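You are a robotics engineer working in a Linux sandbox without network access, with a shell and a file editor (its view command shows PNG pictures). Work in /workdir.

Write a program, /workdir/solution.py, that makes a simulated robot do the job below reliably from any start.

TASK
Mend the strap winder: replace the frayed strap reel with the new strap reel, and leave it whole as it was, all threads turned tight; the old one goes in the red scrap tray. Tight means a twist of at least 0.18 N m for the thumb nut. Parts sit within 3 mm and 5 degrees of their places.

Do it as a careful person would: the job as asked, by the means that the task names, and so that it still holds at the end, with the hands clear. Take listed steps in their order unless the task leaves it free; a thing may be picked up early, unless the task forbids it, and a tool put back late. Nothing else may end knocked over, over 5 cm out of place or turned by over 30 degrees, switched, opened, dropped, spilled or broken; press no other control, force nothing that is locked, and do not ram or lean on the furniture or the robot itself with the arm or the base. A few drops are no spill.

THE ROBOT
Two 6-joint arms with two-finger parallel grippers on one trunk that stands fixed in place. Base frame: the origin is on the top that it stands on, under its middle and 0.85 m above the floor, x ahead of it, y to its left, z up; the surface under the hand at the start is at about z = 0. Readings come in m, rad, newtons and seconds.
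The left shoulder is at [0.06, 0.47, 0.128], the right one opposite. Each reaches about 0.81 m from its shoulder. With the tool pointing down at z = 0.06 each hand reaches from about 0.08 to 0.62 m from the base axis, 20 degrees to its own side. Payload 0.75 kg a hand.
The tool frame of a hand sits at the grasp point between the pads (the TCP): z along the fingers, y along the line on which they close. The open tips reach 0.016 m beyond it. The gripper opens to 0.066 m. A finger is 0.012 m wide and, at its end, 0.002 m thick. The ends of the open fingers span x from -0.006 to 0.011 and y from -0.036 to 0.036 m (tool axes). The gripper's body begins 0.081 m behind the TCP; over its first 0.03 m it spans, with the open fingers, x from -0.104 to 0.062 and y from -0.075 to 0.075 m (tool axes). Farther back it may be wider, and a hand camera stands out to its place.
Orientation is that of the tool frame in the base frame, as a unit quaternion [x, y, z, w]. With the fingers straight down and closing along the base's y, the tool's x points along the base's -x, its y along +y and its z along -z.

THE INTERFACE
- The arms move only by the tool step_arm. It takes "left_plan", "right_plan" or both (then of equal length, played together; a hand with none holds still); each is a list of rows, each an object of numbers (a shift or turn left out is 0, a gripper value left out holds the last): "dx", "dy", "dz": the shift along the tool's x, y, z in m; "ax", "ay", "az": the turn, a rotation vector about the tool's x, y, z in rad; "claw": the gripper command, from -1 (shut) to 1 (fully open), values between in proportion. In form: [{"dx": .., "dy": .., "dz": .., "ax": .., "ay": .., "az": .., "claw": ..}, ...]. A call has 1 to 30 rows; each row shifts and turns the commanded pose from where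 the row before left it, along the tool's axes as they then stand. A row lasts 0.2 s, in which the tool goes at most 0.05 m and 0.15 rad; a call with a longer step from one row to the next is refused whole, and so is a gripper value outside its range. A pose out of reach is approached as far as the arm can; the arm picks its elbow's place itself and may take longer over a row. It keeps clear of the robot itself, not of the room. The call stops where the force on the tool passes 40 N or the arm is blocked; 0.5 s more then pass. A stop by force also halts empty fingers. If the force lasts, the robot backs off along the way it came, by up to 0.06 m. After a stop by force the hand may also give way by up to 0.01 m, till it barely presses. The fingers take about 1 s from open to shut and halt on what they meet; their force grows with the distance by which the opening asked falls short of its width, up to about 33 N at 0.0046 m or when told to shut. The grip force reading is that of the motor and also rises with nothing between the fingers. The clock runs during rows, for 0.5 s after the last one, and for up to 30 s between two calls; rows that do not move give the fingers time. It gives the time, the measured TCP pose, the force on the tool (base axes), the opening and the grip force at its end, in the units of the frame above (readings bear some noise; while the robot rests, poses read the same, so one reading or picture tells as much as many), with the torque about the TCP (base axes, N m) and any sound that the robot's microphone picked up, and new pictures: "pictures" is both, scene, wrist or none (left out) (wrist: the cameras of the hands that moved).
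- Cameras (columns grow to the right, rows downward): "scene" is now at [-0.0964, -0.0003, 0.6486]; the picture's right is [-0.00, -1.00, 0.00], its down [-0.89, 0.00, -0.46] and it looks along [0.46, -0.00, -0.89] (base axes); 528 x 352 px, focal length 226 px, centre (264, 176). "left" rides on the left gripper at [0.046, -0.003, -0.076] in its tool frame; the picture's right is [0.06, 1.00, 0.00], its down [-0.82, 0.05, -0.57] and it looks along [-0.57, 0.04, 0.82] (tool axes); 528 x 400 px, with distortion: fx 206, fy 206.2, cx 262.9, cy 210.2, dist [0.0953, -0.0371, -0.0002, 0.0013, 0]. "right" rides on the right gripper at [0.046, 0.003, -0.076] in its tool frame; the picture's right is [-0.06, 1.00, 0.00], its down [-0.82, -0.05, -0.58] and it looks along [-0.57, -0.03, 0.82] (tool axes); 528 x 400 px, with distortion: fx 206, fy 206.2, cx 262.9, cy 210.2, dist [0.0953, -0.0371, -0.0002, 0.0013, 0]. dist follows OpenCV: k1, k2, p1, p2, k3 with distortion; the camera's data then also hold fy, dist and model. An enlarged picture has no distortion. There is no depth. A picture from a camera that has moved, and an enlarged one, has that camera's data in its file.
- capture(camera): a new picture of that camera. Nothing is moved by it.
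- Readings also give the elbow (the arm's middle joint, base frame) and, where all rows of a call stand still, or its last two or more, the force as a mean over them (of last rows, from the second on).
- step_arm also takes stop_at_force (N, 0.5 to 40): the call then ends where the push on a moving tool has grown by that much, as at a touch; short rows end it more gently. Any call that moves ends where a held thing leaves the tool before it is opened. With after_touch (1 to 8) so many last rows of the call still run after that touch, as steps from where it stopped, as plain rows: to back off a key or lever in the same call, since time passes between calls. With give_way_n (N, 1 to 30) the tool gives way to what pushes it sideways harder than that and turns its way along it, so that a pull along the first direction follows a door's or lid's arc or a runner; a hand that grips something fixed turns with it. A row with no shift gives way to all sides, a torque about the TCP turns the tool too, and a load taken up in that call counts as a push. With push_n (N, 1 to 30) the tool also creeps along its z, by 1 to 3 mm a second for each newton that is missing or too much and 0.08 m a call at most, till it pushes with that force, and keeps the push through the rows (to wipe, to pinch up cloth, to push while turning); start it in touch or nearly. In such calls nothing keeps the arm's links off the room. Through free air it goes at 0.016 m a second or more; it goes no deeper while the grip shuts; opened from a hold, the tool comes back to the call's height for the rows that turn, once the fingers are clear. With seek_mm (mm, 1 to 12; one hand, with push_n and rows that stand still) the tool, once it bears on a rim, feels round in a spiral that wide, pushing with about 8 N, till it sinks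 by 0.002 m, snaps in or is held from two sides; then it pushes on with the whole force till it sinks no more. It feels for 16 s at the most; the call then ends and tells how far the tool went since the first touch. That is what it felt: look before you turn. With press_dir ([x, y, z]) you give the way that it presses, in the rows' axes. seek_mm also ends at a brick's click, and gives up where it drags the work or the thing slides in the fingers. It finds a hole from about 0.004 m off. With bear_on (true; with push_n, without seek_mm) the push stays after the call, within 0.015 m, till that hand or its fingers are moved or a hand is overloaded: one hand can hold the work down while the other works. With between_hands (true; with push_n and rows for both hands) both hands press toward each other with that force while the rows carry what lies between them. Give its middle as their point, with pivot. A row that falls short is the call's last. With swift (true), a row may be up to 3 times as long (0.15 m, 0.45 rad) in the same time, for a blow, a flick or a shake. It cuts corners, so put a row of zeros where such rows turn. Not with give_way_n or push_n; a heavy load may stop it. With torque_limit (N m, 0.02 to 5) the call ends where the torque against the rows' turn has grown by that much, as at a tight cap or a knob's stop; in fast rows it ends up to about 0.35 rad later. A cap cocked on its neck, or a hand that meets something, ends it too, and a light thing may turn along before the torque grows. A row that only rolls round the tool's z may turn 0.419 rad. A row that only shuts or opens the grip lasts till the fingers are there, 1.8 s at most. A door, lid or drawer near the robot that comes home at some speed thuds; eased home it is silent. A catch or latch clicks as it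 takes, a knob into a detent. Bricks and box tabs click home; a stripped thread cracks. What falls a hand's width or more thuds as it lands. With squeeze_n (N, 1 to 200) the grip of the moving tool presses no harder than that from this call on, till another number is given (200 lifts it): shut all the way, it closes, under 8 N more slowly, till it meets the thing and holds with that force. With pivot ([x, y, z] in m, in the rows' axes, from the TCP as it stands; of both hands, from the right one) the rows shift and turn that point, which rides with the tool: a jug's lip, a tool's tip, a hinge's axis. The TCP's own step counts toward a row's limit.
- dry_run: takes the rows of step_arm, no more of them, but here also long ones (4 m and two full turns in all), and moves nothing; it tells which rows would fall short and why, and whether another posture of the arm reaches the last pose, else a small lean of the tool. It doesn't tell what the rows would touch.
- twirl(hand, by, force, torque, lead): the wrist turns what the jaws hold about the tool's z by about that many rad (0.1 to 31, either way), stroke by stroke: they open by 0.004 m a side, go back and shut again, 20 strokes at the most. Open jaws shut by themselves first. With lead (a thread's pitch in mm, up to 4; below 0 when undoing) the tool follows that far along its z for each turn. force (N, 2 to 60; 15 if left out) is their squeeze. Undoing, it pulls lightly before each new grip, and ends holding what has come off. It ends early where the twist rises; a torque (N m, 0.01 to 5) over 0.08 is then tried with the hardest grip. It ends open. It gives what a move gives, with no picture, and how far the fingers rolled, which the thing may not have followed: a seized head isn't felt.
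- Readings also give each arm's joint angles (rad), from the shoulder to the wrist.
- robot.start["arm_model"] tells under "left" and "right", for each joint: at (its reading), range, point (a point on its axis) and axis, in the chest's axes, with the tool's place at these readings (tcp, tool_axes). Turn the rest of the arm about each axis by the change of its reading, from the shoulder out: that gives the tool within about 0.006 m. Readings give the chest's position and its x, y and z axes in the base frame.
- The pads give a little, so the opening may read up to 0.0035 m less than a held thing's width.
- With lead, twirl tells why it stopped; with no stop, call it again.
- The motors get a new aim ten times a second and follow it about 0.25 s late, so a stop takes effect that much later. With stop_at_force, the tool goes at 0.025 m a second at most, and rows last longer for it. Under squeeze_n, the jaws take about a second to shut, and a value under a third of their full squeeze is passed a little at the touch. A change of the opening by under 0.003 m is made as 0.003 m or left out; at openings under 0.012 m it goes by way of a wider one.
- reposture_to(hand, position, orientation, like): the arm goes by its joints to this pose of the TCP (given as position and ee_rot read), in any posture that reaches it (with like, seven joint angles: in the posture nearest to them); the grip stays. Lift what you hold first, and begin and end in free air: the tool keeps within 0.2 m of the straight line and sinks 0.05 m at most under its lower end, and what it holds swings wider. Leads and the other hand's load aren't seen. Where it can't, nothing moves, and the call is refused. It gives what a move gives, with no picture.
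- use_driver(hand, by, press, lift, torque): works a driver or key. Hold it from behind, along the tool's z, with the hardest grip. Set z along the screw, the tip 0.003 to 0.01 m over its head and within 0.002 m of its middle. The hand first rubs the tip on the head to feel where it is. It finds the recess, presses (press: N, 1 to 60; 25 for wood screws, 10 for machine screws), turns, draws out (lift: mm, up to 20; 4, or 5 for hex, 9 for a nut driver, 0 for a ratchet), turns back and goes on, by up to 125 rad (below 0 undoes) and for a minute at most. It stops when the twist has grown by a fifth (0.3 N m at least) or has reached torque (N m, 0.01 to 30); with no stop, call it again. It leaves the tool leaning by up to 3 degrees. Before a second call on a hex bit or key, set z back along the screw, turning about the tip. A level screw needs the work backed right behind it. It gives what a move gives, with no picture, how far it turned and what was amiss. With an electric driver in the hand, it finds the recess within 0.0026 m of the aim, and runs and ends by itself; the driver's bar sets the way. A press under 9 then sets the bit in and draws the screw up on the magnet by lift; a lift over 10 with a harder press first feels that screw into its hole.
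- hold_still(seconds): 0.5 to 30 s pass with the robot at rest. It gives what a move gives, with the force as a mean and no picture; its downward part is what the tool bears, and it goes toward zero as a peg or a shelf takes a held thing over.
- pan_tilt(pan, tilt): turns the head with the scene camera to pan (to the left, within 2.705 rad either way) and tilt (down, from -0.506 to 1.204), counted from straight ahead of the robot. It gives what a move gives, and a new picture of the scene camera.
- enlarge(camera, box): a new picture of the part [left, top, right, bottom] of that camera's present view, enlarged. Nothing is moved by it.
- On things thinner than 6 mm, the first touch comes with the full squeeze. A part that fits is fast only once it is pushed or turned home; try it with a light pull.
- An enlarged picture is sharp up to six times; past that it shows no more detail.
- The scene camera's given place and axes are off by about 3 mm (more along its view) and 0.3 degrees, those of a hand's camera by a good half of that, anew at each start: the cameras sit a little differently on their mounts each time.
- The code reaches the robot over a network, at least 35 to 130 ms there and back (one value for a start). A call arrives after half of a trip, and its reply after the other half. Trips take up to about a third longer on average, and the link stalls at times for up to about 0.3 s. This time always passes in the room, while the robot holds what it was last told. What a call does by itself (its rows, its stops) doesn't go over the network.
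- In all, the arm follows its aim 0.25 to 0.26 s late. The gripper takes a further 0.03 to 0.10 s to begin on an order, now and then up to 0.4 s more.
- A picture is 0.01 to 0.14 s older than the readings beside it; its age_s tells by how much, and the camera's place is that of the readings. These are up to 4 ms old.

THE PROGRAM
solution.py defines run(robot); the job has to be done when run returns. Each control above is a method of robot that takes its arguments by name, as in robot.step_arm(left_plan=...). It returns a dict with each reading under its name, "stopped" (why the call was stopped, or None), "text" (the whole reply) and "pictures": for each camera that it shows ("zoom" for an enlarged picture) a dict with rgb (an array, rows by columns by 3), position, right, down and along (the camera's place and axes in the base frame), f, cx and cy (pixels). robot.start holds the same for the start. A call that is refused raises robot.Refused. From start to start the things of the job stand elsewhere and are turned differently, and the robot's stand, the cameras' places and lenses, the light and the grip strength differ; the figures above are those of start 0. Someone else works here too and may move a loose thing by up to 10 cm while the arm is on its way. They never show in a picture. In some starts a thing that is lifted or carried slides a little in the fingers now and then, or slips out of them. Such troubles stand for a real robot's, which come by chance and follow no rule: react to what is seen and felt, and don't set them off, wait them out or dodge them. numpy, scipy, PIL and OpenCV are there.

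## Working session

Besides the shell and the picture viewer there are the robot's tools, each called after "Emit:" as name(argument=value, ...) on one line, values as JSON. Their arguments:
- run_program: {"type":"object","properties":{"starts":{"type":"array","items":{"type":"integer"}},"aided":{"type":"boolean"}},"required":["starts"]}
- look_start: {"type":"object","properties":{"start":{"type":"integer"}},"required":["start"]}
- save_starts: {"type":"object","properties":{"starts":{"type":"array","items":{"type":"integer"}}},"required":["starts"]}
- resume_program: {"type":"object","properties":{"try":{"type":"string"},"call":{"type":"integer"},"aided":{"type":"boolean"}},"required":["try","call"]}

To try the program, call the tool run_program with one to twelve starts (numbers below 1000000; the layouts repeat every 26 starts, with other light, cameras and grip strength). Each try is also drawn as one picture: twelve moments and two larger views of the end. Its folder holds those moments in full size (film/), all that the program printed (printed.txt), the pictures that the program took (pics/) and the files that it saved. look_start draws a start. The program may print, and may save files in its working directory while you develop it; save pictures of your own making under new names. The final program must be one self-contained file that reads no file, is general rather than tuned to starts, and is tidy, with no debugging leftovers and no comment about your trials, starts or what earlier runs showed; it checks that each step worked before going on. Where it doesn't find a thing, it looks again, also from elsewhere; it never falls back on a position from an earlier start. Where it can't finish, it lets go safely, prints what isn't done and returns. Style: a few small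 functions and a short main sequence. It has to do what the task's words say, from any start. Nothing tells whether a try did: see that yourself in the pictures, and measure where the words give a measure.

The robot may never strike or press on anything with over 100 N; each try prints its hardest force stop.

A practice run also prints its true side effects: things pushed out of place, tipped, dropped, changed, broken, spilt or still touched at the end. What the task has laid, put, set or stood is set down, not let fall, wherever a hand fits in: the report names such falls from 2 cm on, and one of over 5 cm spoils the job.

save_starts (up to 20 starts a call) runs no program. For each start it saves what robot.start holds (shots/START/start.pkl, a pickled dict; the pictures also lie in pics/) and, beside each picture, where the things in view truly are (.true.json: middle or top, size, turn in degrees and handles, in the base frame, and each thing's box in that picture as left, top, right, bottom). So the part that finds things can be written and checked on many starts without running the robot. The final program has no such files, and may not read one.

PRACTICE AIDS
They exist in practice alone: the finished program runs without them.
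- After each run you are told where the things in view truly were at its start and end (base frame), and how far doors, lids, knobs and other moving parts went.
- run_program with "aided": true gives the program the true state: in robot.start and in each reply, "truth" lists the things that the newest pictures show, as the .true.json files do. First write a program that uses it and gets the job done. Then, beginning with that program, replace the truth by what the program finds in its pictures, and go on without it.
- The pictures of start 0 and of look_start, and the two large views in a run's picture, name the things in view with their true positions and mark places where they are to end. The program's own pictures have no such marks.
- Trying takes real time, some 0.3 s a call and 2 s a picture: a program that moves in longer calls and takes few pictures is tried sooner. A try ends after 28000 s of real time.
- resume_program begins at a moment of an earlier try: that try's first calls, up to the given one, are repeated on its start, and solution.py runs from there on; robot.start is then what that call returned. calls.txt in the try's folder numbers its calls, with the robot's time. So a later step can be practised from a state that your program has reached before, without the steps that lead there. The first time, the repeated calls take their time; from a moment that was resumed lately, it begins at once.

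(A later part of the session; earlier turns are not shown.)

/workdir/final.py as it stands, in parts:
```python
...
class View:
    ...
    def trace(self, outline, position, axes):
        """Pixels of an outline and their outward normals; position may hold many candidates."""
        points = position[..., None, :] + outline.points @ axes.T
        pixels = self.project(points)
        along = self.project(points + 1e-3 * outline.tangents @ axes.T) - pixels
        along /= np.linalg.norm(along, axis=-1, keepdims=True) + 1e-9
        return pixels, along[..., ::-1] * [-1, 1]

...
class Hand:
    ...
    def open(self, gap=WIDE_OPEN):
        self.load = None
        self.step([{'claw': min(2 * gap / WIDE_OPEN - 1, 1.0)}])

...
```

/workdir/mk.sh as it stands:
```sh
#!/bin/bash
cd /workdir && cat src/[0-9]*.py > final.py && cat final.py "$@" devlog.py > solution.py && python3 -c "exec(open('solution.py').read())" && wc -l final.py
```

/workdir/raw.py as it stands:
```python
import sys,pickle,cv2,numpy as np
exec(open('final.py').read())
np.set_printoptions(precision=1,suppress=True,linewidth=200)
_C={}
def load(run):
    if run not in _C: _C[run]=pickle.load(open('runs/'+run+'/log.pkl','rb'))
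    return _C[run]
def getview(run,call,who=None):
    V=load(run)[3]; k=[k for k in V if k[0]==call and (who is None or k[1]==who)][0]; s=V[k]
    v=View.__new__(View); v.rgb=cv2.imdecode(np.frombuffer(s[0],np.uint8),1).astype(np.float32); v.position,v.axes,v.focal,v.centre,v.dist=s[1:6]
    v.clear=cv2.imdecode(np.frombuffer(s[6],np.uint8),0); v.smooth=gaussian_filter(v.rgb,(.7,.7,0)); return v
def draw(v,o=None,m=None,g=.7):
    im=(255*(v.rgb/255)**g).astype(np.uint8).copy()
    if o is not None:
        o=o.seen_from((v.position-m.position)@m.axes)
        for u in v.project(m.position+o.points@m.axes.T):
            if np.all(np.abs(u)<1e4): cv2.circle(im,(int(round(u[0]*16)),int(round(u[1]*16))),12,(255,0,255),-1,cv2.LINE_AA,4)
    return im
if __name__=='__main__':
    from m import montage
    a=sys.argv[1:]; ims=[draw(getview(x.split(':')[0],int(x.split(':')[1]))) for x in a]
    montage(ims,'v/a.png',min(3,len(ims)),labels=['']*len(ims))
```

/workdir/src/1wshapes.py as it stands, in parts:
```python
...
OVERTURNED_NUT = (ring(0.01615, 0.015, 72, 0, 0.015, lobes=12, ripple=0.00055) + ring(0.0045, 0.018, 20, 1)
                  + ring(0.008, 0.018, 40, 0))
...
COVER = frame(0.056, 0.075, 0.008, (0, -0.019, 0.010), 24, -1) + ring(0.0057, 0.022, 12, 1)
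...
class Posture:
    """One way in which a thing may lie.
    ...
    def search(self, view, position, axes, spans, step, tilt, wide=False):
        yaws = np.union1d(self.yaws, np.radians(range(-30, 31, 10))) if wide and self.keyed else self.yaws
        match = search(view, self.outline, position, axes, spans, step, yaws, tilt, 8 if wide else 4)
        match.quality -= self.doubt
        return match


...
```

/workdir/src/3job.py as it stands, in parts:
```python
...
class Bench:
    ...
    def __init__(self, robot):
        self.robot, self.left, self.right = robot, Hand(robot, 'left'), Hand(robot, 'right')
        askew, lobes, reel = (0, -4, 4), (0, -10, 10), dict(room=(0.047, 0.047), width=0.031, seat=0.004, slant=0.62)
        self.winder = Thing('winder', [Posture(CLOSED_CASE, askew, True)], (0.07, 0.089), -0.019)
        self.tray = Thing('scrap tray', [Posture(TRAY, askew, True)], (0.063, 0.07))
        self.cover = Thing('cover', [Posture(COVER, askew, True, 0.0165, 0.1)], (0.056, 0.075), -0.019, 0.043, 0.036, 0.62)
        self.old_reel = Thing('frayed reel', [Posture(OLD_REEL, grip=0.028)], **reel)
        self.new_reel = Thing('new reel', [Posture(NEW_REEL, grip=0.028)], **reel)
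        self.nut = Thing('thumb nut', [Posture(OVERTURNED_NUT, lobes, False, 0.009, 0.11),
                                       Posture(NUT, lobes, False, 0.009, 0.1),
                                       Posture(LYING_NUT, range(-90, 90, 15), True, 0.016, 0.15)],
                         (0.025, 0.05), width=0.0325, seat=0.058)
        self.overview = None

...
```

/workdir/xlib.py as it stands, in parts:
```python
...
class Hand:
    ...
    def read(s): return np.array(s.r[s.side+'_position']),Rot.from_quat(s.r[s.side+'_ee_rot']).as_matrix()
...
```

```bash
cd /workdir && grep "DROPPED\|RESULT\|see find\|FAIL\|PRINT\|STOP\|shut" runs/027_start29/trace.txt | cut -c1-175 | sed 's/  */ /g; s/array//g' | head -40
```

```text
 91 169.7 shut 0.0316 24.1 Mz 0.05 at [367.3 -12.7 50.8]
 98 178.8 DROPPED [-8. 0.6] (([342., -43., 56.]), -83.0, 90)
 101 182.1 see find_again OLD_REEL q0.58 s0.96 at [381.1 -52. 44.7] d [ 25.1 -38.3 4.7] rot [-3.1 38.6 1. ] true [342. -43. 38.] y-83.0 t90 FAIL
 102 182.1 see find OLD_REEL q0.70 s1.00 at [339.1 -48.3 43.3] d [-16.8 -34.7 3.3] rot [-3.3 31.6 1. ] true [342. -43. 38.] y-83.0 t90 
 104 205.3 see sight OLD_REEL q0.60 s1.00 at [360.2 -42.6 29.9] d [ 21.1 5.7 -13.4] rot [-0.6 2.4 0.2] true [342. -43. 38.] y-83.0 t90 FAIL
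 107 208.0 see find_again OLD_REEL q0.56 s1.00 at [382.7 -55.8 39.1] d [43.5 -7.5 -0.9] rot [-3.6 36.1 1.1] true [342. -43. 38.] y-83.0 t90 FAIL
 108 208.0 see find OLD_REEL q0.75 s1.00 at [338.1 -48.2 44.9] d [-1. 0.1 4.9] rot [-4. 32.1 1.2] true [342. -43. 38.] y-83.0 t90 
 110 230.2 see sight OLD_REEL q0.57 s0.89 at [367.8 -23.2 55.3] d [29.7 25. 10.4] rot [-1.1 1.5 0.6] true [342. -43. 38.] y-83.0 t90 FAIL
 113 232.9 see find_again OLD_REEL q0.62 s1.00 at [341.7 -54.4 43.6] d [ 3.6 -6.3 3.6] rot [-1.6 43.7 0.5] true [342. -43. 38.] y-83.0 t90 FAIL
 114 232.9 see find OLD_REEL q0.70 s1.00 at [406.2 -4.3 22.6] d [ 68.1 43.9 -17.4] rot [-1.1 39.4 0.3] true [342. -43. 38.] y-83.0 t90 
 116 256.6 see sight OLD_REEL q0.45 s1.00 at [392.1 -29.6 18.6] d [-14. -25.3 -4. ] rot [-1. 2.4 0.7] true [342. -43. 38.] y-83.0 t90 FAIL
 120 260.3 see find_again OLD_REEL q0.41 s0.96 at [375.9 -20.3 55. ] d [-30.3 -16. 15. ] rot [ 4.8 36.1 -1.5] true [342. -43. 38.] y-83.0 t90 FAIL
 121 260.3 see find OLD_REEL q0.75 s1.00 at [338. -48.1 45. ] d [-68.2 -43.8 5. ] rot [-3.6 31.7 1.1] true [342. -43. 38.] y-83.0 t90 
 123 282.1 see sight OLD_REEL q0.59 s1.00 at [354.7 -45.8 38.6] d [16.7 2.3 -6.4] rot [-0.2 1.8 -0. ] true [342. -43. 38.] y-83.0 t90 FAIL
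 126 284.8 see find_again OLD_REEL q0.65 s1.00 at [342. -54.8 43. ] d [ 4. -6.7 3. ] rot [ 0.1 43.2 -0. ] true [342. -43. 38.] y-83.0 t90 FAIL
 127 284.8 see find OLD_REEL q0.68 s1.00 at [339.3 -48.2 42.9] d [ 1.3 -0.1 2.9] rot [-3.7 31.8 1.2] true [342. -43. 38.] y-83.0 t90 
 129 306.9 see sight OLD_REEL q0.58 s1.00 at [347.2 -42.6 44.2] d [7.9 5.5 1.4] rot [-0.7 2.5 0.2] true [342. -43. 38.] y-83.0 t90 FAIL
 129 306.9 PRINT Trying again: the frayed reel could not be gripped.
 132 309.6 see find_again OLD_REEL q0.57 s1.00 at [341.7 -57.1 31.4] d [ 2.4 -8.9 -8.6] rot [-1.3 33.3 0.4] true [342. -43. 38.] y-83.0 t90 FAIL
 133 309.6 see find OLD_REEL q0.76 s1.00 at [340. -48.2 42.3] d [ 0.7 -0. 2.3] rot [-3.8 31.7 1.2] true [342. -43. 38.] y-83.0 t90 
 135 331.2 see sight OLD_REEL q0.57 s0.90 at [373.9 -25.7 47.2] d [33.9 22.5 4.9] rot [ 0.7 1.3 -0.5] true [342. -43. 38.] y-83.0 t90 FAIL
 138 333.9 see find_again OLD_REEL q0.56 s1.00 at [384.2 -30.2 36. ] d [44.2 18. -4. ] rot [ 0.7 35.4 -0.2] true [342. -43. 38.] y-83.0 t90 FAIL
 139 333.9 see find OLD_REEL q0.75 s1.00 at [338.7 -48.1 44.1] d [-1.3 0.1 4.1] rot [-3.9 31.8 1.2] true [342. -43. 38.] y-83.0 t90 
 141 356.3 see sight OLD_REEL q0.58 s0.97 at [345. -45.7 52.9] d [6.3 2.4 8.9] rot [ 0. 1.8 -0.2] true [342. -43. 38.] y-83.0 t90 FAIL
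 144 359.0 see find_again OLD_REEL q0.58 s1.00 at [373.4 -55.8 54.4] d [34.7 -7.7 14.4] rot [-2.2 35.6 0.7] true [342. -43. 38.] y-83.0 t90 FAIL
 145 359.0 see find OLD_REEL q0.68 s1.00 at [397.5 -4.3 33.2] d [58.8 43.9 -6.8] rot [-0.9 40.2 0.3] true [342. -43. 38.] y-83.0 t90 
 147 380.4 see sight OLD_REEL q0.46 s1.00 at [392.5 -40. 19.7] d [ -5. -35.7 -13.4] rot [ 2.3 0.7 -1.9] true [342. -43. 38.] y-83.0 t90 FAIL
 150 383.1 see find_again OLD_REEL q0.46 s1.00 at [429.4 -17.9 15.1] d [ 31.9 -13.6 -24.9] rot [ 0.7 36.3 -0.2] true [342. -43. 38.] y-83.0 t90 FAIL
 151 383.1 see find OLD_REEL q0.70 s1.00 at [339.9 -47.1 61. ] d [-57.6 -42.8 21. ] rot [-17.1 18.4 -0.3] true [342. -43. 38.] y-83.0 t90 
 153 404.2 see sight OLD_REEL q0.55 s1.00 at [364.5 -45.7 49.8] d [ 24.6 1.4 -11.2] rot [-0.4 -1.1 0.5] true [342. -43. 38.] y-83.0 t90 FAIL
 156 406.9 see find_again OLD_REEL q0.58 s1.00 at [334.3 -49. 62.2] d [-5.5 -2. 22.2] rot [-5.5 45.2 1.7] true [342. -43. 38.] y-83.0 t90 FAIL
 157 406.9 see find OLD_REEL q0.72 s1.00 at [337.3 -48.2 46. ] d [-2.6 -1.1 6. ] rot [-3.8 32.2 1.2] true [342. -43. 38.] y-83.0 t90 
 159 428.6 see sight OLD_REEL q0.55 s0.93 at [344.7 -39.7 51.7] d [7.4 8.4 5.7] rot [-3.5 0.8 2.2] true [342. -43. 38.] y-83.0 t90 FAIL
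 159 428.6 PRINT Trying again: the frayed reel could not be gripped.
 162 431.2 see find_again OLD_REEL q0.58 s0.95 at [361.4 -33. 63.3] d [24. 15.1 23.3] rot [-2.1 24.2 -2. ] true [342. -43. 38.] y-83.0 t90 FAIL
 163 431.2 see find OLD_REEL q0.68 s1.00 at [391.6 -2.1 39.8] d [54.3 46. -0.2] rot [-0.9 40. 0.3] true [342. -43. 38.] y-83.0 t90 
 165 454.1 see sight OLD_REEL q0.44 s1.00 at [389.9 -30.4 25.8] d [ -1.7 -28.3 -14.1] rot [ 0.2 -0.7 -0.1] true [342. -43. 38.] y-83.0 t90 FAIL
 168 456.9 see find_again OLD_REEL q0.46 s1.00 at [381. -51.2 27.1] d [-10.6 -49.1 -12.9] rot [ 3.2 29. -1. ] true [342. -43. 38.] y-83.0 t90 FAIL
 169 456.9 see find OLD_REEL q0.66 s1.00 at [388.6 -1.4 43.5] d [-3.1 0.8 3.5] rot [-1.1 40.5 0.3] true [342. -43. 38.] y-83.0 t90 
 171 477.9 see sight OLD_REEL q0.41 s1.00 at [375.1 -10.6 59.2] d [-13.4 -9.2 15.7] rot [ 1.7 0.6 -1.5] true [342. -43. 38.] y-83.0 t90 FAIL
```

```bash
cd /workdir && python3 raw.py 027_start29:101 027_start29:102 027_start29:104; grep -n "scrap_old_reel" -A22 runs/024_start29/trace.txt | cut -c1-150
```

```text
99:  84  159.4 scrap_old_reel 
100-  84  159.4   pick  right frayed reel
101-  85  162.5     mv r [364.  -12.3 137. ] err [ 1.4  0.4 -1.7] [-0.2  0.4 -0.4] F [-5.2 -6.5 -1.8] gap 0.0632
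102-  86  162.5     see align OPEN_CASE q1.00 s0.81 at [363.7 -12.4   9.1] d [-0.3 -0.1  0.1] rot [-0.   0.   0.2] true [362. -12.   9.] y-90.0 t0 
103-  86  162.5     see sight OLD_REEL q0.86 s1.00 at [363.9 -12.4  13.7] d [-0.1 -0.1  0.7] rot [-0.2  0.7  0. ] true [362. -12.  13.] y-90.0 t0 
104-  88  165.9     mv r [367.2 -12.1  77.6] err [-1.2  0.1 -7.7] [-0.3  0.2  0. ] F [3.2 4.  0.8] gap 0.0532
105-  89  165.9     see align OPEN_CASE q1.00 s0.64 at [364.5 -12.5   9. ] d [ 0.5 -0.2 -0. ] rot [-0.  -0.  -0.2] true [362. -12.   9.] y-90.0 t0 
106-  89  165.9     see sight OLD_REEL q0.88 s0.87 at [364.1 -12.3  13.2] d [ 0.2  0.1 -0.4] rot [ 0.3 -0.5 -0. ] true [362. -12.  13.] y-90.0 t0 
107-  90  167.8     mv r [366.7 -12.3  53.2] err [ 0.6 -1.  -1.1] [-0.2  0.3  0. ] F [ 2.7  3.7 -0.1] gap 0.0532
108-  91  169.1     shut 0.0316 23.6 Mz 0.02 at [365.9 -12.4  52.5]
109-  91  169.1   put_aside  right
110-  91  169.1     carry right [224.  -2.   9.] 
111-  92  171.6       mv r [365.9 -12.4 137. ] err [-0.2 -0.3  5.1] [ 0.3 -0.1 -0.1] F [-4.  -6.8 -3.4] gap 0.0316
112-  93  173.6       mv r [225.7  -2.1 137. ] err [-0.  -1.4 -3.4] [-0.3 -0.3  0.1] F [ 2.8  6.6 -1.1] gap 0.0316
113-  94  173.6       see inspect OLD_REEL q0.94 s0.68 at [223.3  -4.6  95.3] d [-0.8 -1.   1. ] rot [-0.2 -0.  -0. ] true [223.  -4.  95.] y-86.0 t1 
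114-  94  173.6     set_down right [224.  -2.   9.] 
115-  95  175.7       mv r [226.6  -1.3  87.2] err [0.9 0.1 4.6] [-0.  -0.3  0. ] F [ 1.3  0.3 -0.2] gap 0.0316
116-  95  175.7       lower right [224.  -2.   9.] 
117-  96  177.5         mv r [226.6  -1.3  79.8] err [-0.2  0.  -2.7] [ 0.8 -0.2  0. ] F [ 0.3  1.9 -0.2] gap 0.0316
118-  97  179.2         mv r [226.6  -1.3  65.1] err [0.7 0.2 1.6] [ 0.2 -0.1  0. ] F [ 0.2  0.8 -0.5] gap 0.0316
119-  98  180.8         mv r [226.6  -1.3  54.7] err [0.5 0.1 0.3] [-0.2  0.1 -0.1] F [0.4 0.3 0. ] gap 0.0316
120-  99  182.1         mv r [226.6  -1.3  49.2] err [-1.2  0.2 -0. ] [0.3 0.5 0. ] F [0.1 0.4 0.4] gap 0.0316
121- 100  185.1         touch r (0.0,) at [225.5  -0.8  47.5] load [222.7  -1.2   9.3] F [-0.3  3.4  3.7]
```

View /workdir/v/a.png

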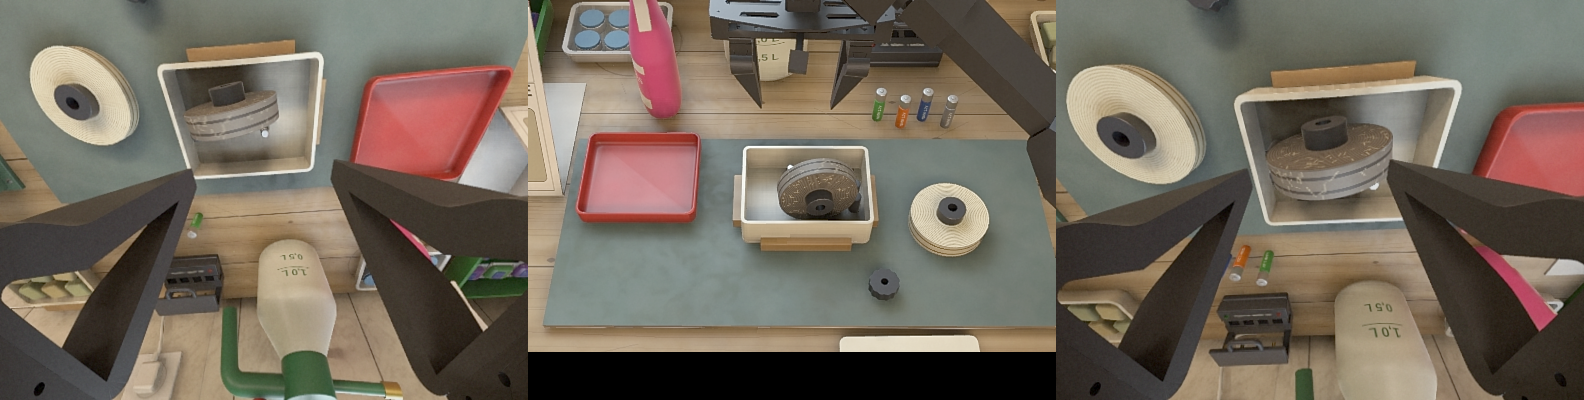

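```bash
cd /workdir && python3 - <<'EOF'
p='src/1wshapes.py'; s=open(p).read()
s=s.replace("match.quality -= self.doubt","match.quality -= max(self.doubt, 0.1 * wide)"); open(p,'w').write(s)
p='src/3job.py'; s=open(p).read()
s=s.replace("Posture(COVER, askew, True, 0.0165, 0.1)","Posture(COVER, askew, True, 0.0165)"); open(p,'w').write(s)
EOF
./mk.sh; cat > res.sh <<'EOF'
#!/bin/bash
for d in "$@"; do echo "== $d $(grep -c . $d/trace.txt) $(grep -h '^ *[0-9]* *[0-9.]* *-> [0-9][0-9][0-9]' $d/trace.txt | awk '{printf "%s ",$NF}')"; grep -h "PRINT\|STOP\|TEXT\|FAIL\|Error\|find_again \|tip_over" $d/trace.txt | grep -v "torque grew\|OVERTURNED_NUT\|is mended" | sed 's/  */ /g; s/; the commanded.*//' | cut -c1-${W:-150} | head -${N:-8}; done
EOF
chmod +x res.sh
```

```text
1083 final.py
```

Emit:
run_program(starts=[40,41,42,43,44,45,46,47,48,49,50,51], aided=true)

```text
start 40: the program ran to its end; ended at 459 s after 279 calls; force stops 0; side effects: none; picture: runs/028_start40/film.png
truly, at the start (base frame, m): new strap reel middle [0.366, -0.282, 0.027], turned -125.0 degrees; winder cover middle [0.363, -0.03, 0.056], turned -90.0 degrees; thumb nut middle [0.363, -0.011, 0.076], turned -90.0 degrees; red scrap tray top [0.395, 0.17, 0.013], turned -90.0 degrees; stain spray trigger middle [0.503, 0.153, 0.183], turned to -0.0 degrees (shut 0.0, open 18.0); scrap tray middle [0.395, 0.17, 0.02], turned -90.0 degrees; winder case middle [0.363, -0.03, 0.045], turned -90.0 degrees; stain spray middle [0.535, 0.158, 0.118], turned -170.0 degrees; winder board middle [0.333, -0.03, 0.012], turned -90.0 degrees; rechargeable battery middle [0.498, -0.16, 0.025], turned -90.0 degrees; rechargeable battery middle [0.51, -0.13, 0.025], turned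 -90.0 degrees; rechargeable battery middle [0.498, -0.22, 0.025], turned -90.0 degrees; rechargeable battery middle [0.51, -0.19, 0.025], turned -90.0 degrees; sprayer pump handle middle [0.63, 0.02, 0.241], slid to 0.0 (shut 0.0, open 0.09); soap flaker crank middle [0.293, -0.43, 0.098], turned to 0.0 degrees (shut 0.0, open 360.0); sprayer trigger button middle [0.63, -0.038, 0.21], slid to -0.0 (shut 0.0, open 0.004)
truly, at the end (base frame, m): new strap reel middle [0.363, -0.011, 0.031], turned 146.0 degrees; winder cover middle [0.363, -0.03, 0.056], turned -91.0 degrees; thumb nut middle [0.363, -0.011, 0.076], turned -22.0 degrees; frayed strap reel middle [0.394, 0.177, 0.031], turned -88.0 degrees; red scrap tray top [0.395, 0.17, 0.013], turned -90.0 degrees; soap flaker crank middle [0.293, -0.43, 0.098], turned to 0.0 degrees (shut 0.0, open 360.0); grater drum middle [0.38, -0.43, 0.135], turned to 0.0 degrees (shut 0.0, open 360.0); flake drawer middle [0.371, -0.43, 0.027], slid to 0.0 (shut 0.0, open 0.08); scrubbing brush middle [0.27, 0.57, 0.019], turned -70.0 degrees; strap winder leaflet middle [0.474, 0.478, 0.133], turned -90.0 degrees; scrap tray middle [0.395, 0.17, 0.02], turned -90.0 degrees; stain spray trigger middle [0.503, 0.153, 0.183], turned to -0.0 degrees (shut 0.0, open 18.0); rechargeable battery middle [0.498, -0.22, 0.025], turned -90.0 degrees; rechargeable battery middle [0.51, -0.19, 0.025], turned -90.0 degrees; rechargeable battery middle [0.498, -0.16, 0.025], turned -90.0 degrees; winder case middle [0.363, -0.03, 0.045], turned -91.0 degrees
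truly, parts that move: stain spray trigger turns from 0 (shut) to 18 (open) degrees: -0 at the start, -0 to -0 on the way, -0 at the end; sprayer pump handle slides from 0 (shut) to 90 (open) mm: 0 at the start, 0 to 0 on the way, 0 at the end; soap flaker crank turns from 0 (shut) to 360 (open) degrees: 0 at the start, 0 to 0 on the way, 0 at the end; sprayer trigger button slides from 0 (shut) to 4 (open) mm: -0 at the start, -0 to -0 on the way, -0 at the end; flake drawer slides from 0 (shut) to 80 (open) mm: 0 at the start, 0 to 0 on the way, 0 at the end; first charger contact slides from 0 (shut) to 4 (open) mm: -0 at the start, -0 to -0 on the way, -0 at the end; charger lid turns from 0 (shut) to 100 (open) degrees: -0 at the start, -0 to -0 on the way, -0 at the end; grater drum turns from 0 (shut) to 360 (open) degrees: 0 at the start, 0 to 0 on the way, 0 at the end
The winder is mended.

start 41: the program ran to its end; ended at 507 s after 284 calls; force stops 0; side effects: none; picture: runs/028_start41/film.png
truly, at the start (base frame, m): new strap reel middle [0.282, -0.324, 0.027], turned 72.0 degrees; winder cover middle [0.313, -0.08, 0.056], turned -90.0 degrees; thumb nut middle [0.313, -0.061, 0.076], turned -90.0 degrees; red scrap tray top [0.345, 0.12, 0.013], turned -90.0 degrees; stain spray trigger middle [0.453, 0.103, 0.183], turned to -0.0 degrees (shut 0.0, open 18.0); stain spray middle [0.485, 0.108, 0.118], turned -170.0 degrees; scrap tray middle [0.345, 0.12, 0.02], turned -90.0 degrees; winder case middle [0.313, -0.08, 0.045], turned -90.0 degrees; sprayer pump handle middle [0.58, -0.03, 0.241], slid to 0.0 (shut 0.0, open 0.09); winder board middle [0.283, -0.08, 0.012], turned -90.0 degrees; rechargeable battery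 middle [0.448, -0.21, 0.025], turned -90.0 degrees; sprayer trigger button middle [0.58, -0.088, 0.21], slid to -0.0 (shut 0.0, open 0.004); rechargeable battery middle [0.46, -0.18, 0.025], turned -90.0 degrees; pressure sprayer middle [0.58, -0.037, 0.105], turned 90.0 degrees; rechargeable battery middle [0.448, -0.27, 0.025], turned -90.0 degrees; rechargeable battery middle [0.46, -0.24, 0.025], turned -90.0 degrees
truly, at the end (base frame, m): new strap reel middle [0.312, -0.063, 0.031], turned -21.0 degrees; winder cover middle [0.311, -0.081, 0.056], turned -90.0 degrees; thumb nut middle [0.312, -0.062, 0.076], turned -29.0 degrees; frayed strap reel middle [0.345, 0.12, 0.031], turned -90.0 degrees; red scrap tray top [0.345, 0.12, 0.013], turned -90.0 degrees; soap flaker crank middle [0.243, -0.48, 0.098], turned to 0.0 degrees (shut 0.0, open 360.0); flake drawer middle [0.321, -0.48, 0.027], slid to 0.0 (shut 0.0, open 0.08); scrubbing brush middle [0.22, 0.52, 0.019], turned -70.0 degrees; strap winder leaflet middle [0.424, 0.428, 0.133], turned -90.0 degrees; rechargeable battery middle [0.448, -0.27, 0.025], turned -90.0 degrees; scrap tray middle [0.345, 0.12, 0.02], turned -90.0 degrees; stain spray trigger middle [0.453, 0.103, 0.183], turned to -0.0 degrees (shut 0.0, open 18.0); rechargeable battery middle [0.46, -0.24, 0.025], turned -90.0 degrees; rechargeable battery middle [0.448, -0.21, 0.025], turned -90.0 degrees; winder case middle [0.312, -0.081, 0.045], turned -90.0 degrees; winder board middle [0.283, -0.08, 0.012], turned -90.0 degrees
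truly, parts that move: stain spray trigger turns from 0 (shut) to 18 (open) degrees: -0 at the start, -0 to -0 on the way, -0 at the end; sprayer pump handle slides from 0 (shut) to 90 (open) mm: 0 at the start, 0 to 0 on the way, 0 at the end; sprayer trigger button slides from 0 (shut) to 4 (open) mm: -0 at the start, -0 to -0 on the way, -0 at the end; grater drum turns from 0 (shut) to 360 (open) degrees: 0 at the start, 0 to 0 on the way, 0 at the end; soap flaker crank turns from 0 (shut) to 360 (open) degrees: 0 at the start, 0 to 0 on the way, 0 at the end; flake drawer slides from 0 (shut) to 80 (open) mm: 0 at the start, 0 to 0 on the way, 0 at the end; charger lid turns from 0 (shut) to 100 (open) degrees: -0 at the start, -0 to -0 on the way, -0 at the end; fourth charger contact slides from 0 (shut) to 4 (open) mm: -0 at the start, -0 to -0 on the way, -0 at the end
Trying again: the cover slipped out of the fingers.
The winder is mended.

start 42: the program ran to its end; ended at 496 s after 290 calls; force stops 0; side effects: none; picture: runs/028_start42/film.png
truly, at the start (base frame, m): new strap reel middle [0.36, -0.204, 0.027], turned -36.0 degrees; winder cover middle [0.363, -0.03, 0.056], turned -90.0 degrees; thumb nut middle [0.363, -0.011, 0.076], turned -90.0 degrees; red scrap tray top [0.395, 0.17, 0.013], turned -90.0 degrees; stain spray trigger middle [0.503, 0.153, 0.183], turned to -0.0 degrees (shut 0.0, open 18.0); grater drum middle [0.38, -0.43, 0.135], turned to 0.0 degrees (shut 0.0, open 360.0); scrap tray middle [0.395, 0.17, 0.02], turned -90.0 degrees; winder case middle [0.363, -0.03, 0.045], turned -90.0 degrees; rechargeable battery middle [0.498, -0.22, 0.025], turned -90.0 degrees; rechargeable battery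 middle [0.498, -0.16, 0.025], turned -90.0 degrees; soap flaker crank middle [0.293, -0.43, 0.098], turned to 0.0 degrees (shut 0.0, open 360.0); winder board middle [0.333, -0.03, 0.012], turned -90.0 degrees; rechargeable battery middle [0.51, -0.19, 0.025], turned -90.0 degrees; stain spray middle [0.535, 0.158, 0.118], turned -170.0 degrees; rechargeable battery middle [0.51, -0.13, 0.025], turned -90.0 degrees; flake drawer middle [0.371, -0.43, 0.027], slid to 0.0 (shut 0.0, open 0.08)
truly, at the end (base frame, m): new strap reel middle [0.363, -0.01, 0.031], turned -38.0 degrees; winder cover middle [0.362, -0.03, 0.056], turned -91.0 degrees; thumb nut middle [0.363, -0.011, 0.076], turned 71.0 degrees; frayed strap reel middle [0.394, 0.172, 0.031], turned -88.0 degrees; red scrap tray top [0.395, 0.17, 0.013], turned -90.0 degrees; soap flaker crank middle [0.293, -0.43, 0.098], turned to 0.0 degrees (shut 0.0, open 360.0); grater drum middle [0.38, -0.43, 0.135], turned to 0.0 degrees (shut 0.0, open 360.0); flake drawer middle [0.371, -0.43, 0.027], slid to 0.0 (shut 0.0, open 0.08); scrubbing brush middle [0.27, 0.57, 0.019], turned -70.0 degrees; strap winder leaflet middle [0.474, 0.478, 0.133], turned -90.0 degrees; scrap tray middle [0.395, 0.17, 0.02], turned -90.0 degrees; stain spray trigger middle [0.503, 0.153, 0.183], turned to -0.0 degrees (shut 0.0, open 18.0); rechargeable battery middle [0.498, -0.22, 0.025], turned -90.0 degrees; rechargeable battery middle [0.51, -0.19, 0.025], turned -90.0 degrees; rechargeable battery middle [0.498, -0.16, 0.025], turned -90.0 degrees; winder case middle [0.363, -0.03, 0.045], turned -91.0 degrees
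truly, parts that move: stain spray trigger turns from 0 (shut) to 18 (open) degrees: -0 at the start, -0 to -0 on the way, -0 at the end; grater drum turns from 0 (shut) to 360 (open) degrees: 0 at the start, 0 to 0 on the way, 0 at the end; soap flaker crank turns from 0 (shut) to 360 (open) degrees: 0 at the start, 0 to 0 on the way, 0 at the end; flake drawer slides from 0 (shut) to 80 (open) mm: 0 at the start, 0 to 0 on the way, 0 at the end; sprayer trigger button slides from 0 (shut) to 4 (open) mm: -0 at the start, -0 to -0 on the way, -0 at the end; charger lid turns from 0 (shut) to 100 (open) degrees: -0 at the start, -0 to -0 on the way, -0 at the end; sprayer pump handle slides from 0 (shut) to 90 (open) mm: 0 at the start, 0 to 0 on the way, 0 at the end; first charger contact slides from 0 (shut) to 4 (open) mm: -0 at the start, -0 to -0 on the way, -0 at the end
The winder is mended.

start 43: the program ran to its end; ended at 479 s after 275 calls; force stops 0; side effects: none; picture: runs/028_start43/film.png
truly, at the start (base frame, m): new strap reel middle [0.286, -0.232, 0.027], turned -169.0 degrees; winder cover middle [0.313, -0.08, 0.056], turned -90.0 degrees; thumb nut middle [0.313, -0.061, 0.076], turned -90.0 degrees; red scrap tray top [0.345, 0.12, 0.013], turned -90.0 degrees; stain spray trigger middle [0.453, 0.103, 0.183], turned to -0.0 degrees (shut 0.0, open 18.0); stain spray middle [0.485, 0.108, 0.118], turned -170.0 degrees; scrap tray middle [0.345, 0.12, 0.02], turned -90.0 degrees; grater drum middle [0.33, -0.48, 0.135], turned to 0.0 degrees (shut 0.0, open 360.0); rechargeable battery middle [0.448, -0.27, 0.025], turned -90.0 degrees; rechargeable battery middle [0.448, -0.21, 0.025], turned -90.0 degrees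; rechargeable battery middle [0.46, -0.24, 0.025], turned -90.0 degrees; sprayer pump handle middle [0.58, -0.03, 0.241], slid to 0.0 (shut 0.0, open 0.09); winder case middle [0.313, -0.08, 0.045], turned -90.0 degrees; rechargeable battery middle [0.46, -0.18, 0.025], turned -90.0 degrees; soap flaker crank middle [0.243, -0.48, 0.098], turned to 0.0 degrees (shut 0.0, open 360.0); winder board middle [0.283, -0.08, 0.012], turned -90.0 degrees
truly, at the end (base frame, m): new strap reel middle [0.312, -0.062, 0.031], turned -159.0 degrees; winder cover middle [0.312, -0.082, 0.056], turned -90.0 degrees; thumb nut middle [0.312, -0.062, 0.076], turned 37.0 degrees; frayed strap reel middle [0.345, 0.12, 0.031], turned -89.0 degrees; red scrap tray top [0.345, 0.12, 0.013], turned -90.0 degrees; soap flaker crank middle [0.243, -0.48, 0.098], turned to 0.0 degrees (shut 0.0, open 360.0); scrubbing brush middle [0.22, 0.52, 0.019], turned -70.0 degrees; strap winder leaflet middle [0.424, 0.428, 0.133], turned -90.0 degrees; flake drawer middle [0.321, -0.48, 0.027], slid to 0.0 (shut 0.0, open 0.08); rechargeable battery middle [0.448, -0.27, 0.025], turned -90.0 degrees; scrap tray middle [0.345, 0.12, 0.02], turned -90.0 degrees; rechargeable battery middle [0.46, -0.24, 0.025], turned -90.0 degrees; stain spray trigger middle [0.453, 0.103, 0.183], turned to -0.0 degrees (shut 0.0, open 18.0); rechargeable battery middle [0.448, -0.21, 0.025], turned -90.0 degrees; winder case middle [0.312, -0.081, 0.045], turned -90.0 degrees; winder board middle [0.283, -0.08, 0.012], turned -90.0 degrees
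truly, parts that move: stain spray trigger turns from 0 (shut) to 18 (open) degrees: -0 at the start, -0 to -0 on the way, -0 at the end; grater drum turns from 0 (shut) to 360 (open) degrees: 0 at the start, 0 to 0 on the way, 0 at the end; sprayer pump handle slides from 0 (shut) to 90 (open) mm: 0 at the start, 0 to 0 on the way, 0 at the end; soap flaker crank turns from 0 (shut) to 360 (open) degrees: 0 at the start, 0 to 0 on the way, 0 at the end; sprayer trigger button slides from 0 (shut) to 4 (open) mm: -0 at the start, -0 to -0 on the way, -0 at the end; flake drawer slides from 0 (shut) to 80 (open) mm: 0 at the start, 0 to 0 on the way, 0 at the end; charger lid turns from 0 (shut) to 100 (open) degrees: -0 at the start, -0 to -0 on the way, -0 at the end; fourth charger contact slides from 0 (shut) to 4 (open) mm: -0 at the start, -0 to -0 on the way, -0 at the end
The winder is mended.

start 44: the program ran to its end; ended at 525 s after 315 calls; force stops 0; side effects: none; picture: runs/028_start44/film.png
truly, at the start (base frame, m): new strap reel middle [0.386, -0.281, 0.027], turned 113.0 degrees; winder cover middle [0.363, -0.03, 0.056], turned -90.0 degrees; thumb nut middle [0.363, -0.011, 0.076], turned -90.0 degrees; red scrap tray top [0.395, 0.17, 0.013], turned -90.0 degrees; stain spray trigger middle [0.503, 0.153, 0.183], turned to -0.0 degrees (shut 0.0, open 18.0); scrap tray middle [0.395, 0.17, 0.02], turned -90.0 degrees; winder case middle [0.363, -0.03, 0.045], turned -90.0 degrees; stain spray middle [0.535, 0.158, 0.118], turned -170.0 degrees; winder board middle [0.333, -0.03, 0.012], turned -90.0 degrees; sprayer pump handle middle [0.63, 0.02, 0.241], slid to 0.0 (shut 0.0, open 0.09); soap flaker crank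 middle [0.293, -0.43, 0.098], turned to 0.0 degrees (shut 0.0, open 360.0); rechargeable battery middle [0.498, -0.16, 0.025], turned -90.0 degrees; rechargeable battery middle [0.498, -0.22, 0.025], turned -90.0 degrees; rechargeable battery middle [0.51, -0.19, 0.025], turned -90.0 degrees; rechargeable battery middle [0.51, -0.13, 0.025], turned -90.0 degrees; sprayer trigger button middle [0.63, -0.038, 0.21], slid to -0.0 (shut 0.0, open 0.004)
truly, at the end (base frame, m): new strap reel middle [0.362, -0.012, 0.031], turned 22.0 degrees; winder cover middle [0.362, -0.031, 0.056], turned -90.0 degrees; thumb nut middle [0.362, -0.012, 0.076], turned 123.0 degrees; frayed strap reel middle [0.396, 0.172, 0.031], turned -77.0 degrees; red scrap tray top [0.395, 0.17, 0.013], turned -90.0 degrees; soap flaker crank middle [0.293, -0.43, 0.098], turned to 0.0 degrees (shut 0.0, open 360.0); grater drum middle [0.38, -0.43, 0.135], turned to 0.0 degrees (shut 0.0, open 360.0); flake drawer middle [0.371, -0.43, 0.027], slid to 0.0 (shut 0.0, open 0.08); scrubbing brush middle [0.27, 0.57, 0.019], turned -70.0 degrees; strap winder leaflet middle [0.474, 0.478, 0.133], turned -90.0 degrees; scrap tray middle [0.395, 0.17, 0.02], turned -90.0 degrees; stain spray trigger middle [0.503, 0.153, 0.183], turned to -0.0 degrees (shut 0.0, open 18.0); rechargeable battery middle [0.498, -0.22, 0.025], turned -90.0 degrees; rechargeable battery middle [0.51, -0.19, 0.025], turned -90.0 degrees; rechargeable battery middle [0.498, -0.16, 0.025], turned -90.0 degrees; stain spray middle [0.535, 0.158, 0.118], turned -170.0 degrees
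truly, parts that move: stain spray trigger turns from 0 (shut) to 18 (open) degrees: -0 at the start, -0 to -0 on the way, -0 at the end; sprayer pump handle slides from 0 (shut) to 90 (open) mm: 0 at the start, 0 to 0 on the way, 0 at the end; soap flaker crank turns from 0 (shut) to 360 (open) degrees: 0 at the start, 0 to 0 on the way, 0 at the end; sprayer trigger button slides from 0 (shut) to 4 (open) mm: -0 at the start, -0 to -0 on the way, -0 at the end; flake drawer slides from 0 (shut) to 80 (open) mm: 0 at the start, 0 to 0 on the way, 0 at the end; first charger contact slides from 0 (shut) to 4 (open) mm: -0 at the start, -0 to -0 on the way, -0 at the end; charger lid turns from 0 (shut) to 100 (open) degrees: -0 at the start, -0 to -0 on the way, -0 at the end; grater drum turns from 0 (shut) to 360 (open) degrees: 0 at the start, 0 to 0 on the way, 0 at the end
Stopped: the thumb nut could not be gripped on its stud.
The winder is mended.

start 45: the program ran to its end; ended at 465 s after 280 calls; force stops 0; side effects: none; picture: runs/028_start45/film.png
truly, at the start (base frame, m): new strap reel middle [0.36, -0.244, 0.027], turned 89.0 degrees; winder cover middle [0.313, -0.03, 0.056], turned -90.0 degrees; thumb nut middle [0.313, -0.011, 0.076], turned -90.0 degrees; red scrap tray top [0.345, 0.17, 0.013], turned -90.0 degrees; stain spray trigger middle [0.453, 0.153, 0.183], turned to -0.0 degrees (shut 0.0, open 18.0); stain spray middle [0.485, 0.158, 0.118], turned -170.0 degrees; scrap tray middle [0.345, 0.17, 0.02], turned -90.0 degrees; winder case middle [0.313, -0.03, 0.045], turned -90.0 degrees; rechargeable battery middle [0.448, -0.16, 0.025], turned -90.0 degrees; rechargeable battery middle [0.448,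 -0.22, 0.025], turned -90.0 degrees; rechargeable battery middle [0.46, -0.13, 0.025], turned -90.0 degrees; rechargeable battery middle [0.46, -0.19, 0.025], turned -90.0 degrees; sprayer pump handle middle [0.58, 0.02, 0.241], slid to 0.0 (shut 0.0, open 0.09); winder board middle [0.283, -0.03, 0.012], turned -90.0 degrees; sprayer trigger button middle [0.58, -0.038, 0.21], slid to -0.0 (shut 0.0, open 0.004); grater drum middle [0.33, -0.43, 0.135], turned to 0.0 degrees (shut 0.0, open 360.0)
truly, at the end (base frame, m): new strap reel middle [0.312, -0.013, 0.031], turned 88.0 degrees; winder cover middle [0.312, -0.031, 0.056], turned -90.0 degrees; thumb nut middle [0.312, -0.012, 0.076], turned 43.0 degrees; frayed strap reel middle [0.346, 0.17, 0.031], turned -88.0 degrees; red scrap tray top [0.345, 0.17, 0.013], turned -90.0 degrees; soap flaker crank middle [0.243, -0.43, 0.098], turned to 0.0 degrees (shut 0.0, open 360.0); grater drum middle [0.33, -0.43, 0.135], turned to 0.0 degrees (shut 0.0, open 360.0); flake drawer middle [0.321, -0.43, 0.027], slid to 0.0 (shut 0.0, open 0.08); strap winder leaflet middle [0.424, 0.478, 0.133], turned -90.0 degrees; scrubbing brush middle [0.22, 0.57, 0.019], turned -70.0 degrees; scrap tray middle [0.345, 0.17, 0.02], turned -90.0 degrees; stain spray trigger middle [0.453, 0.153, 0.183], turned to -0.0 degrees (shut 0.0, open 18.0); rechargeable battery middle [0.448, -0.22, 0.025], turned -90.0 degrees; stain spray middle [0.485, 0.158, 0.118], turned -170.0 degrees; rechargeable battery middle [0.46, -0.19, 0.025], turned -90.0 degrees; rechargeable battery middle [0.448, -0.16, 0.025], turned -90.0 degrees
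truly, parts that move: stain spray trigger turns from 0 (shut) to 18 (open) degrees: -0 at the start, -0 to -0 on the way, -0 at the end; sprayer pump handle slides from 0 (shut) to 90 (open) mm: 0 at the start, 0 to 0 on the way, 0 at the end; sprayer trigger button slides from 0 (shut) to 4 (open) mm: -0 at the start, -0 to -0 on the way, -0 at the end; grater drum turns from 0 (shut) to 360 (open) degrees: 0 at the start, 0 to 0 on the way, 0 at the end; soap flaker crank turns from 0 (shut) to 360 (open) degrees: 0 at the start, 0 to 0 on the way, 0 at the end; flake drawer slides from 0 (shut) to 80 (open) mm: 0 at the start, 0 to 0 on the way, 0 at the end; charger lid turns from 0 (shut) to 100 (open) degrees: -0 at the start, -0 to -0 on the way, -0 at the end; first charger contact slides from 0 (shut) to 4 (open) mm: -0 at the start, -0 to -0 on the way, -0 at the end
The winder is mended.

start 46: the program ran to its end; ended at 453 s after 270 calls; force stops 0; side effects: none; picture: runs/028_start46/film.png
truly, at the start (base frame, m): new strap reel middle [0.316, -0.267, 0.027], turned -8.0 degrees; winder cover middle [0.363, -0.03, 0.056], turned -90.0 degrees; thumb nut middle [0.363, -0.011, 0.076], turned -90.0 degrees; red scrap tray top [0.395, 0.17, 0.013], turned -90.0 degrees; stain spray trigger middle [0.503, 0.153, 0.183], turned to -0.0 degrees (shut 0.0, open 18.0); scrap tray middle [0.395, 0.17, 0.02], turned -90.0 degrees; winder case middle [0.363, -0.03, 0.045], turned -90.0 degrees; stain spray middle [0.535, 0.158, 0.118], turned -170.0 degrees; winder board middle [0.333, -0.03, 0.012], turned -90.0 degrees; soap flaker crank middle [0.293, -0.43, 0.098], turned to 0.0 degrees (shut 0.0, open 360.0); sprayer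 pump handle middle [0.63, 0.02, 0.241], slid to 0.0 (shut 0.0, open 0.09); rechargeable battery middle [0.498, -0.22, 0.025], turned -90.0 degrees; rechargeable battery middle [0.498, -0.16, 0.025], turned -90.0 degrees; sprayer trigger button middle [0.63, -0.038, 0.21], slid to -0.0 (shut 0.0, open 0.004); rechargeable battery middle [0.51, -0.19, 0.025], turned -90.0 degrees; rechargeable battery middle [0.51, -0.13, 0.025], turned -90.0 degrees
truly, at the end (base frame, m): new strap reel middle [0.362, -0.012, 0.031], turned -12.0 degrees; winder cover middle [0.362, -0.031, 0.056], turned -90.0 degrees; thumb nut middle [0.362, -0.012, 0.076], turned 35.0 degrees; frayed strap reel middle [0.397, 0.168, 0.031], turned -89.0 degrees; red scrap tray top [0.395, 0.17, 0.013], turned -90.0 degrees; soap flaker crank middle [0.293, -0.43, 0.098], turned to 0.0 degrees (shut 0.0, open 360.0); grater drum middle [0.38, -0.43, 0.135], turned to 0.0 degrees (shut 0.0, open 360.0); flake drawer middle [0.371, -0.43, 0.027], slid to 0.0 (shut 0.0, open 0.08); scrubbing brush middle [0.27, 0.57, 0.019], turned -70.0 degrees; strap winder leaflet middle [0.474, 0.478, 0.133], turned -90.0 degrees; scrap tray middle [0.395, 0.17, 0.02], turned -90.0 degrees; stain spray trigger middle [0.503, 0.153, 0.183], turned to -0.0 degrees (shut 0.0, open 18.0); rechargeable battery middle [0.498, -0.22, 0.025], turned -90.0 degrees; rechargeable battery middle [0.51, -0.19, 0.025], turned -90.0 degrees; rechargeable battery middle [0.498, -0.16, 0.025], turned -90.0 degrees; stain spray middle [0.535, 0.158, 0.118], turned -170.0 degrees
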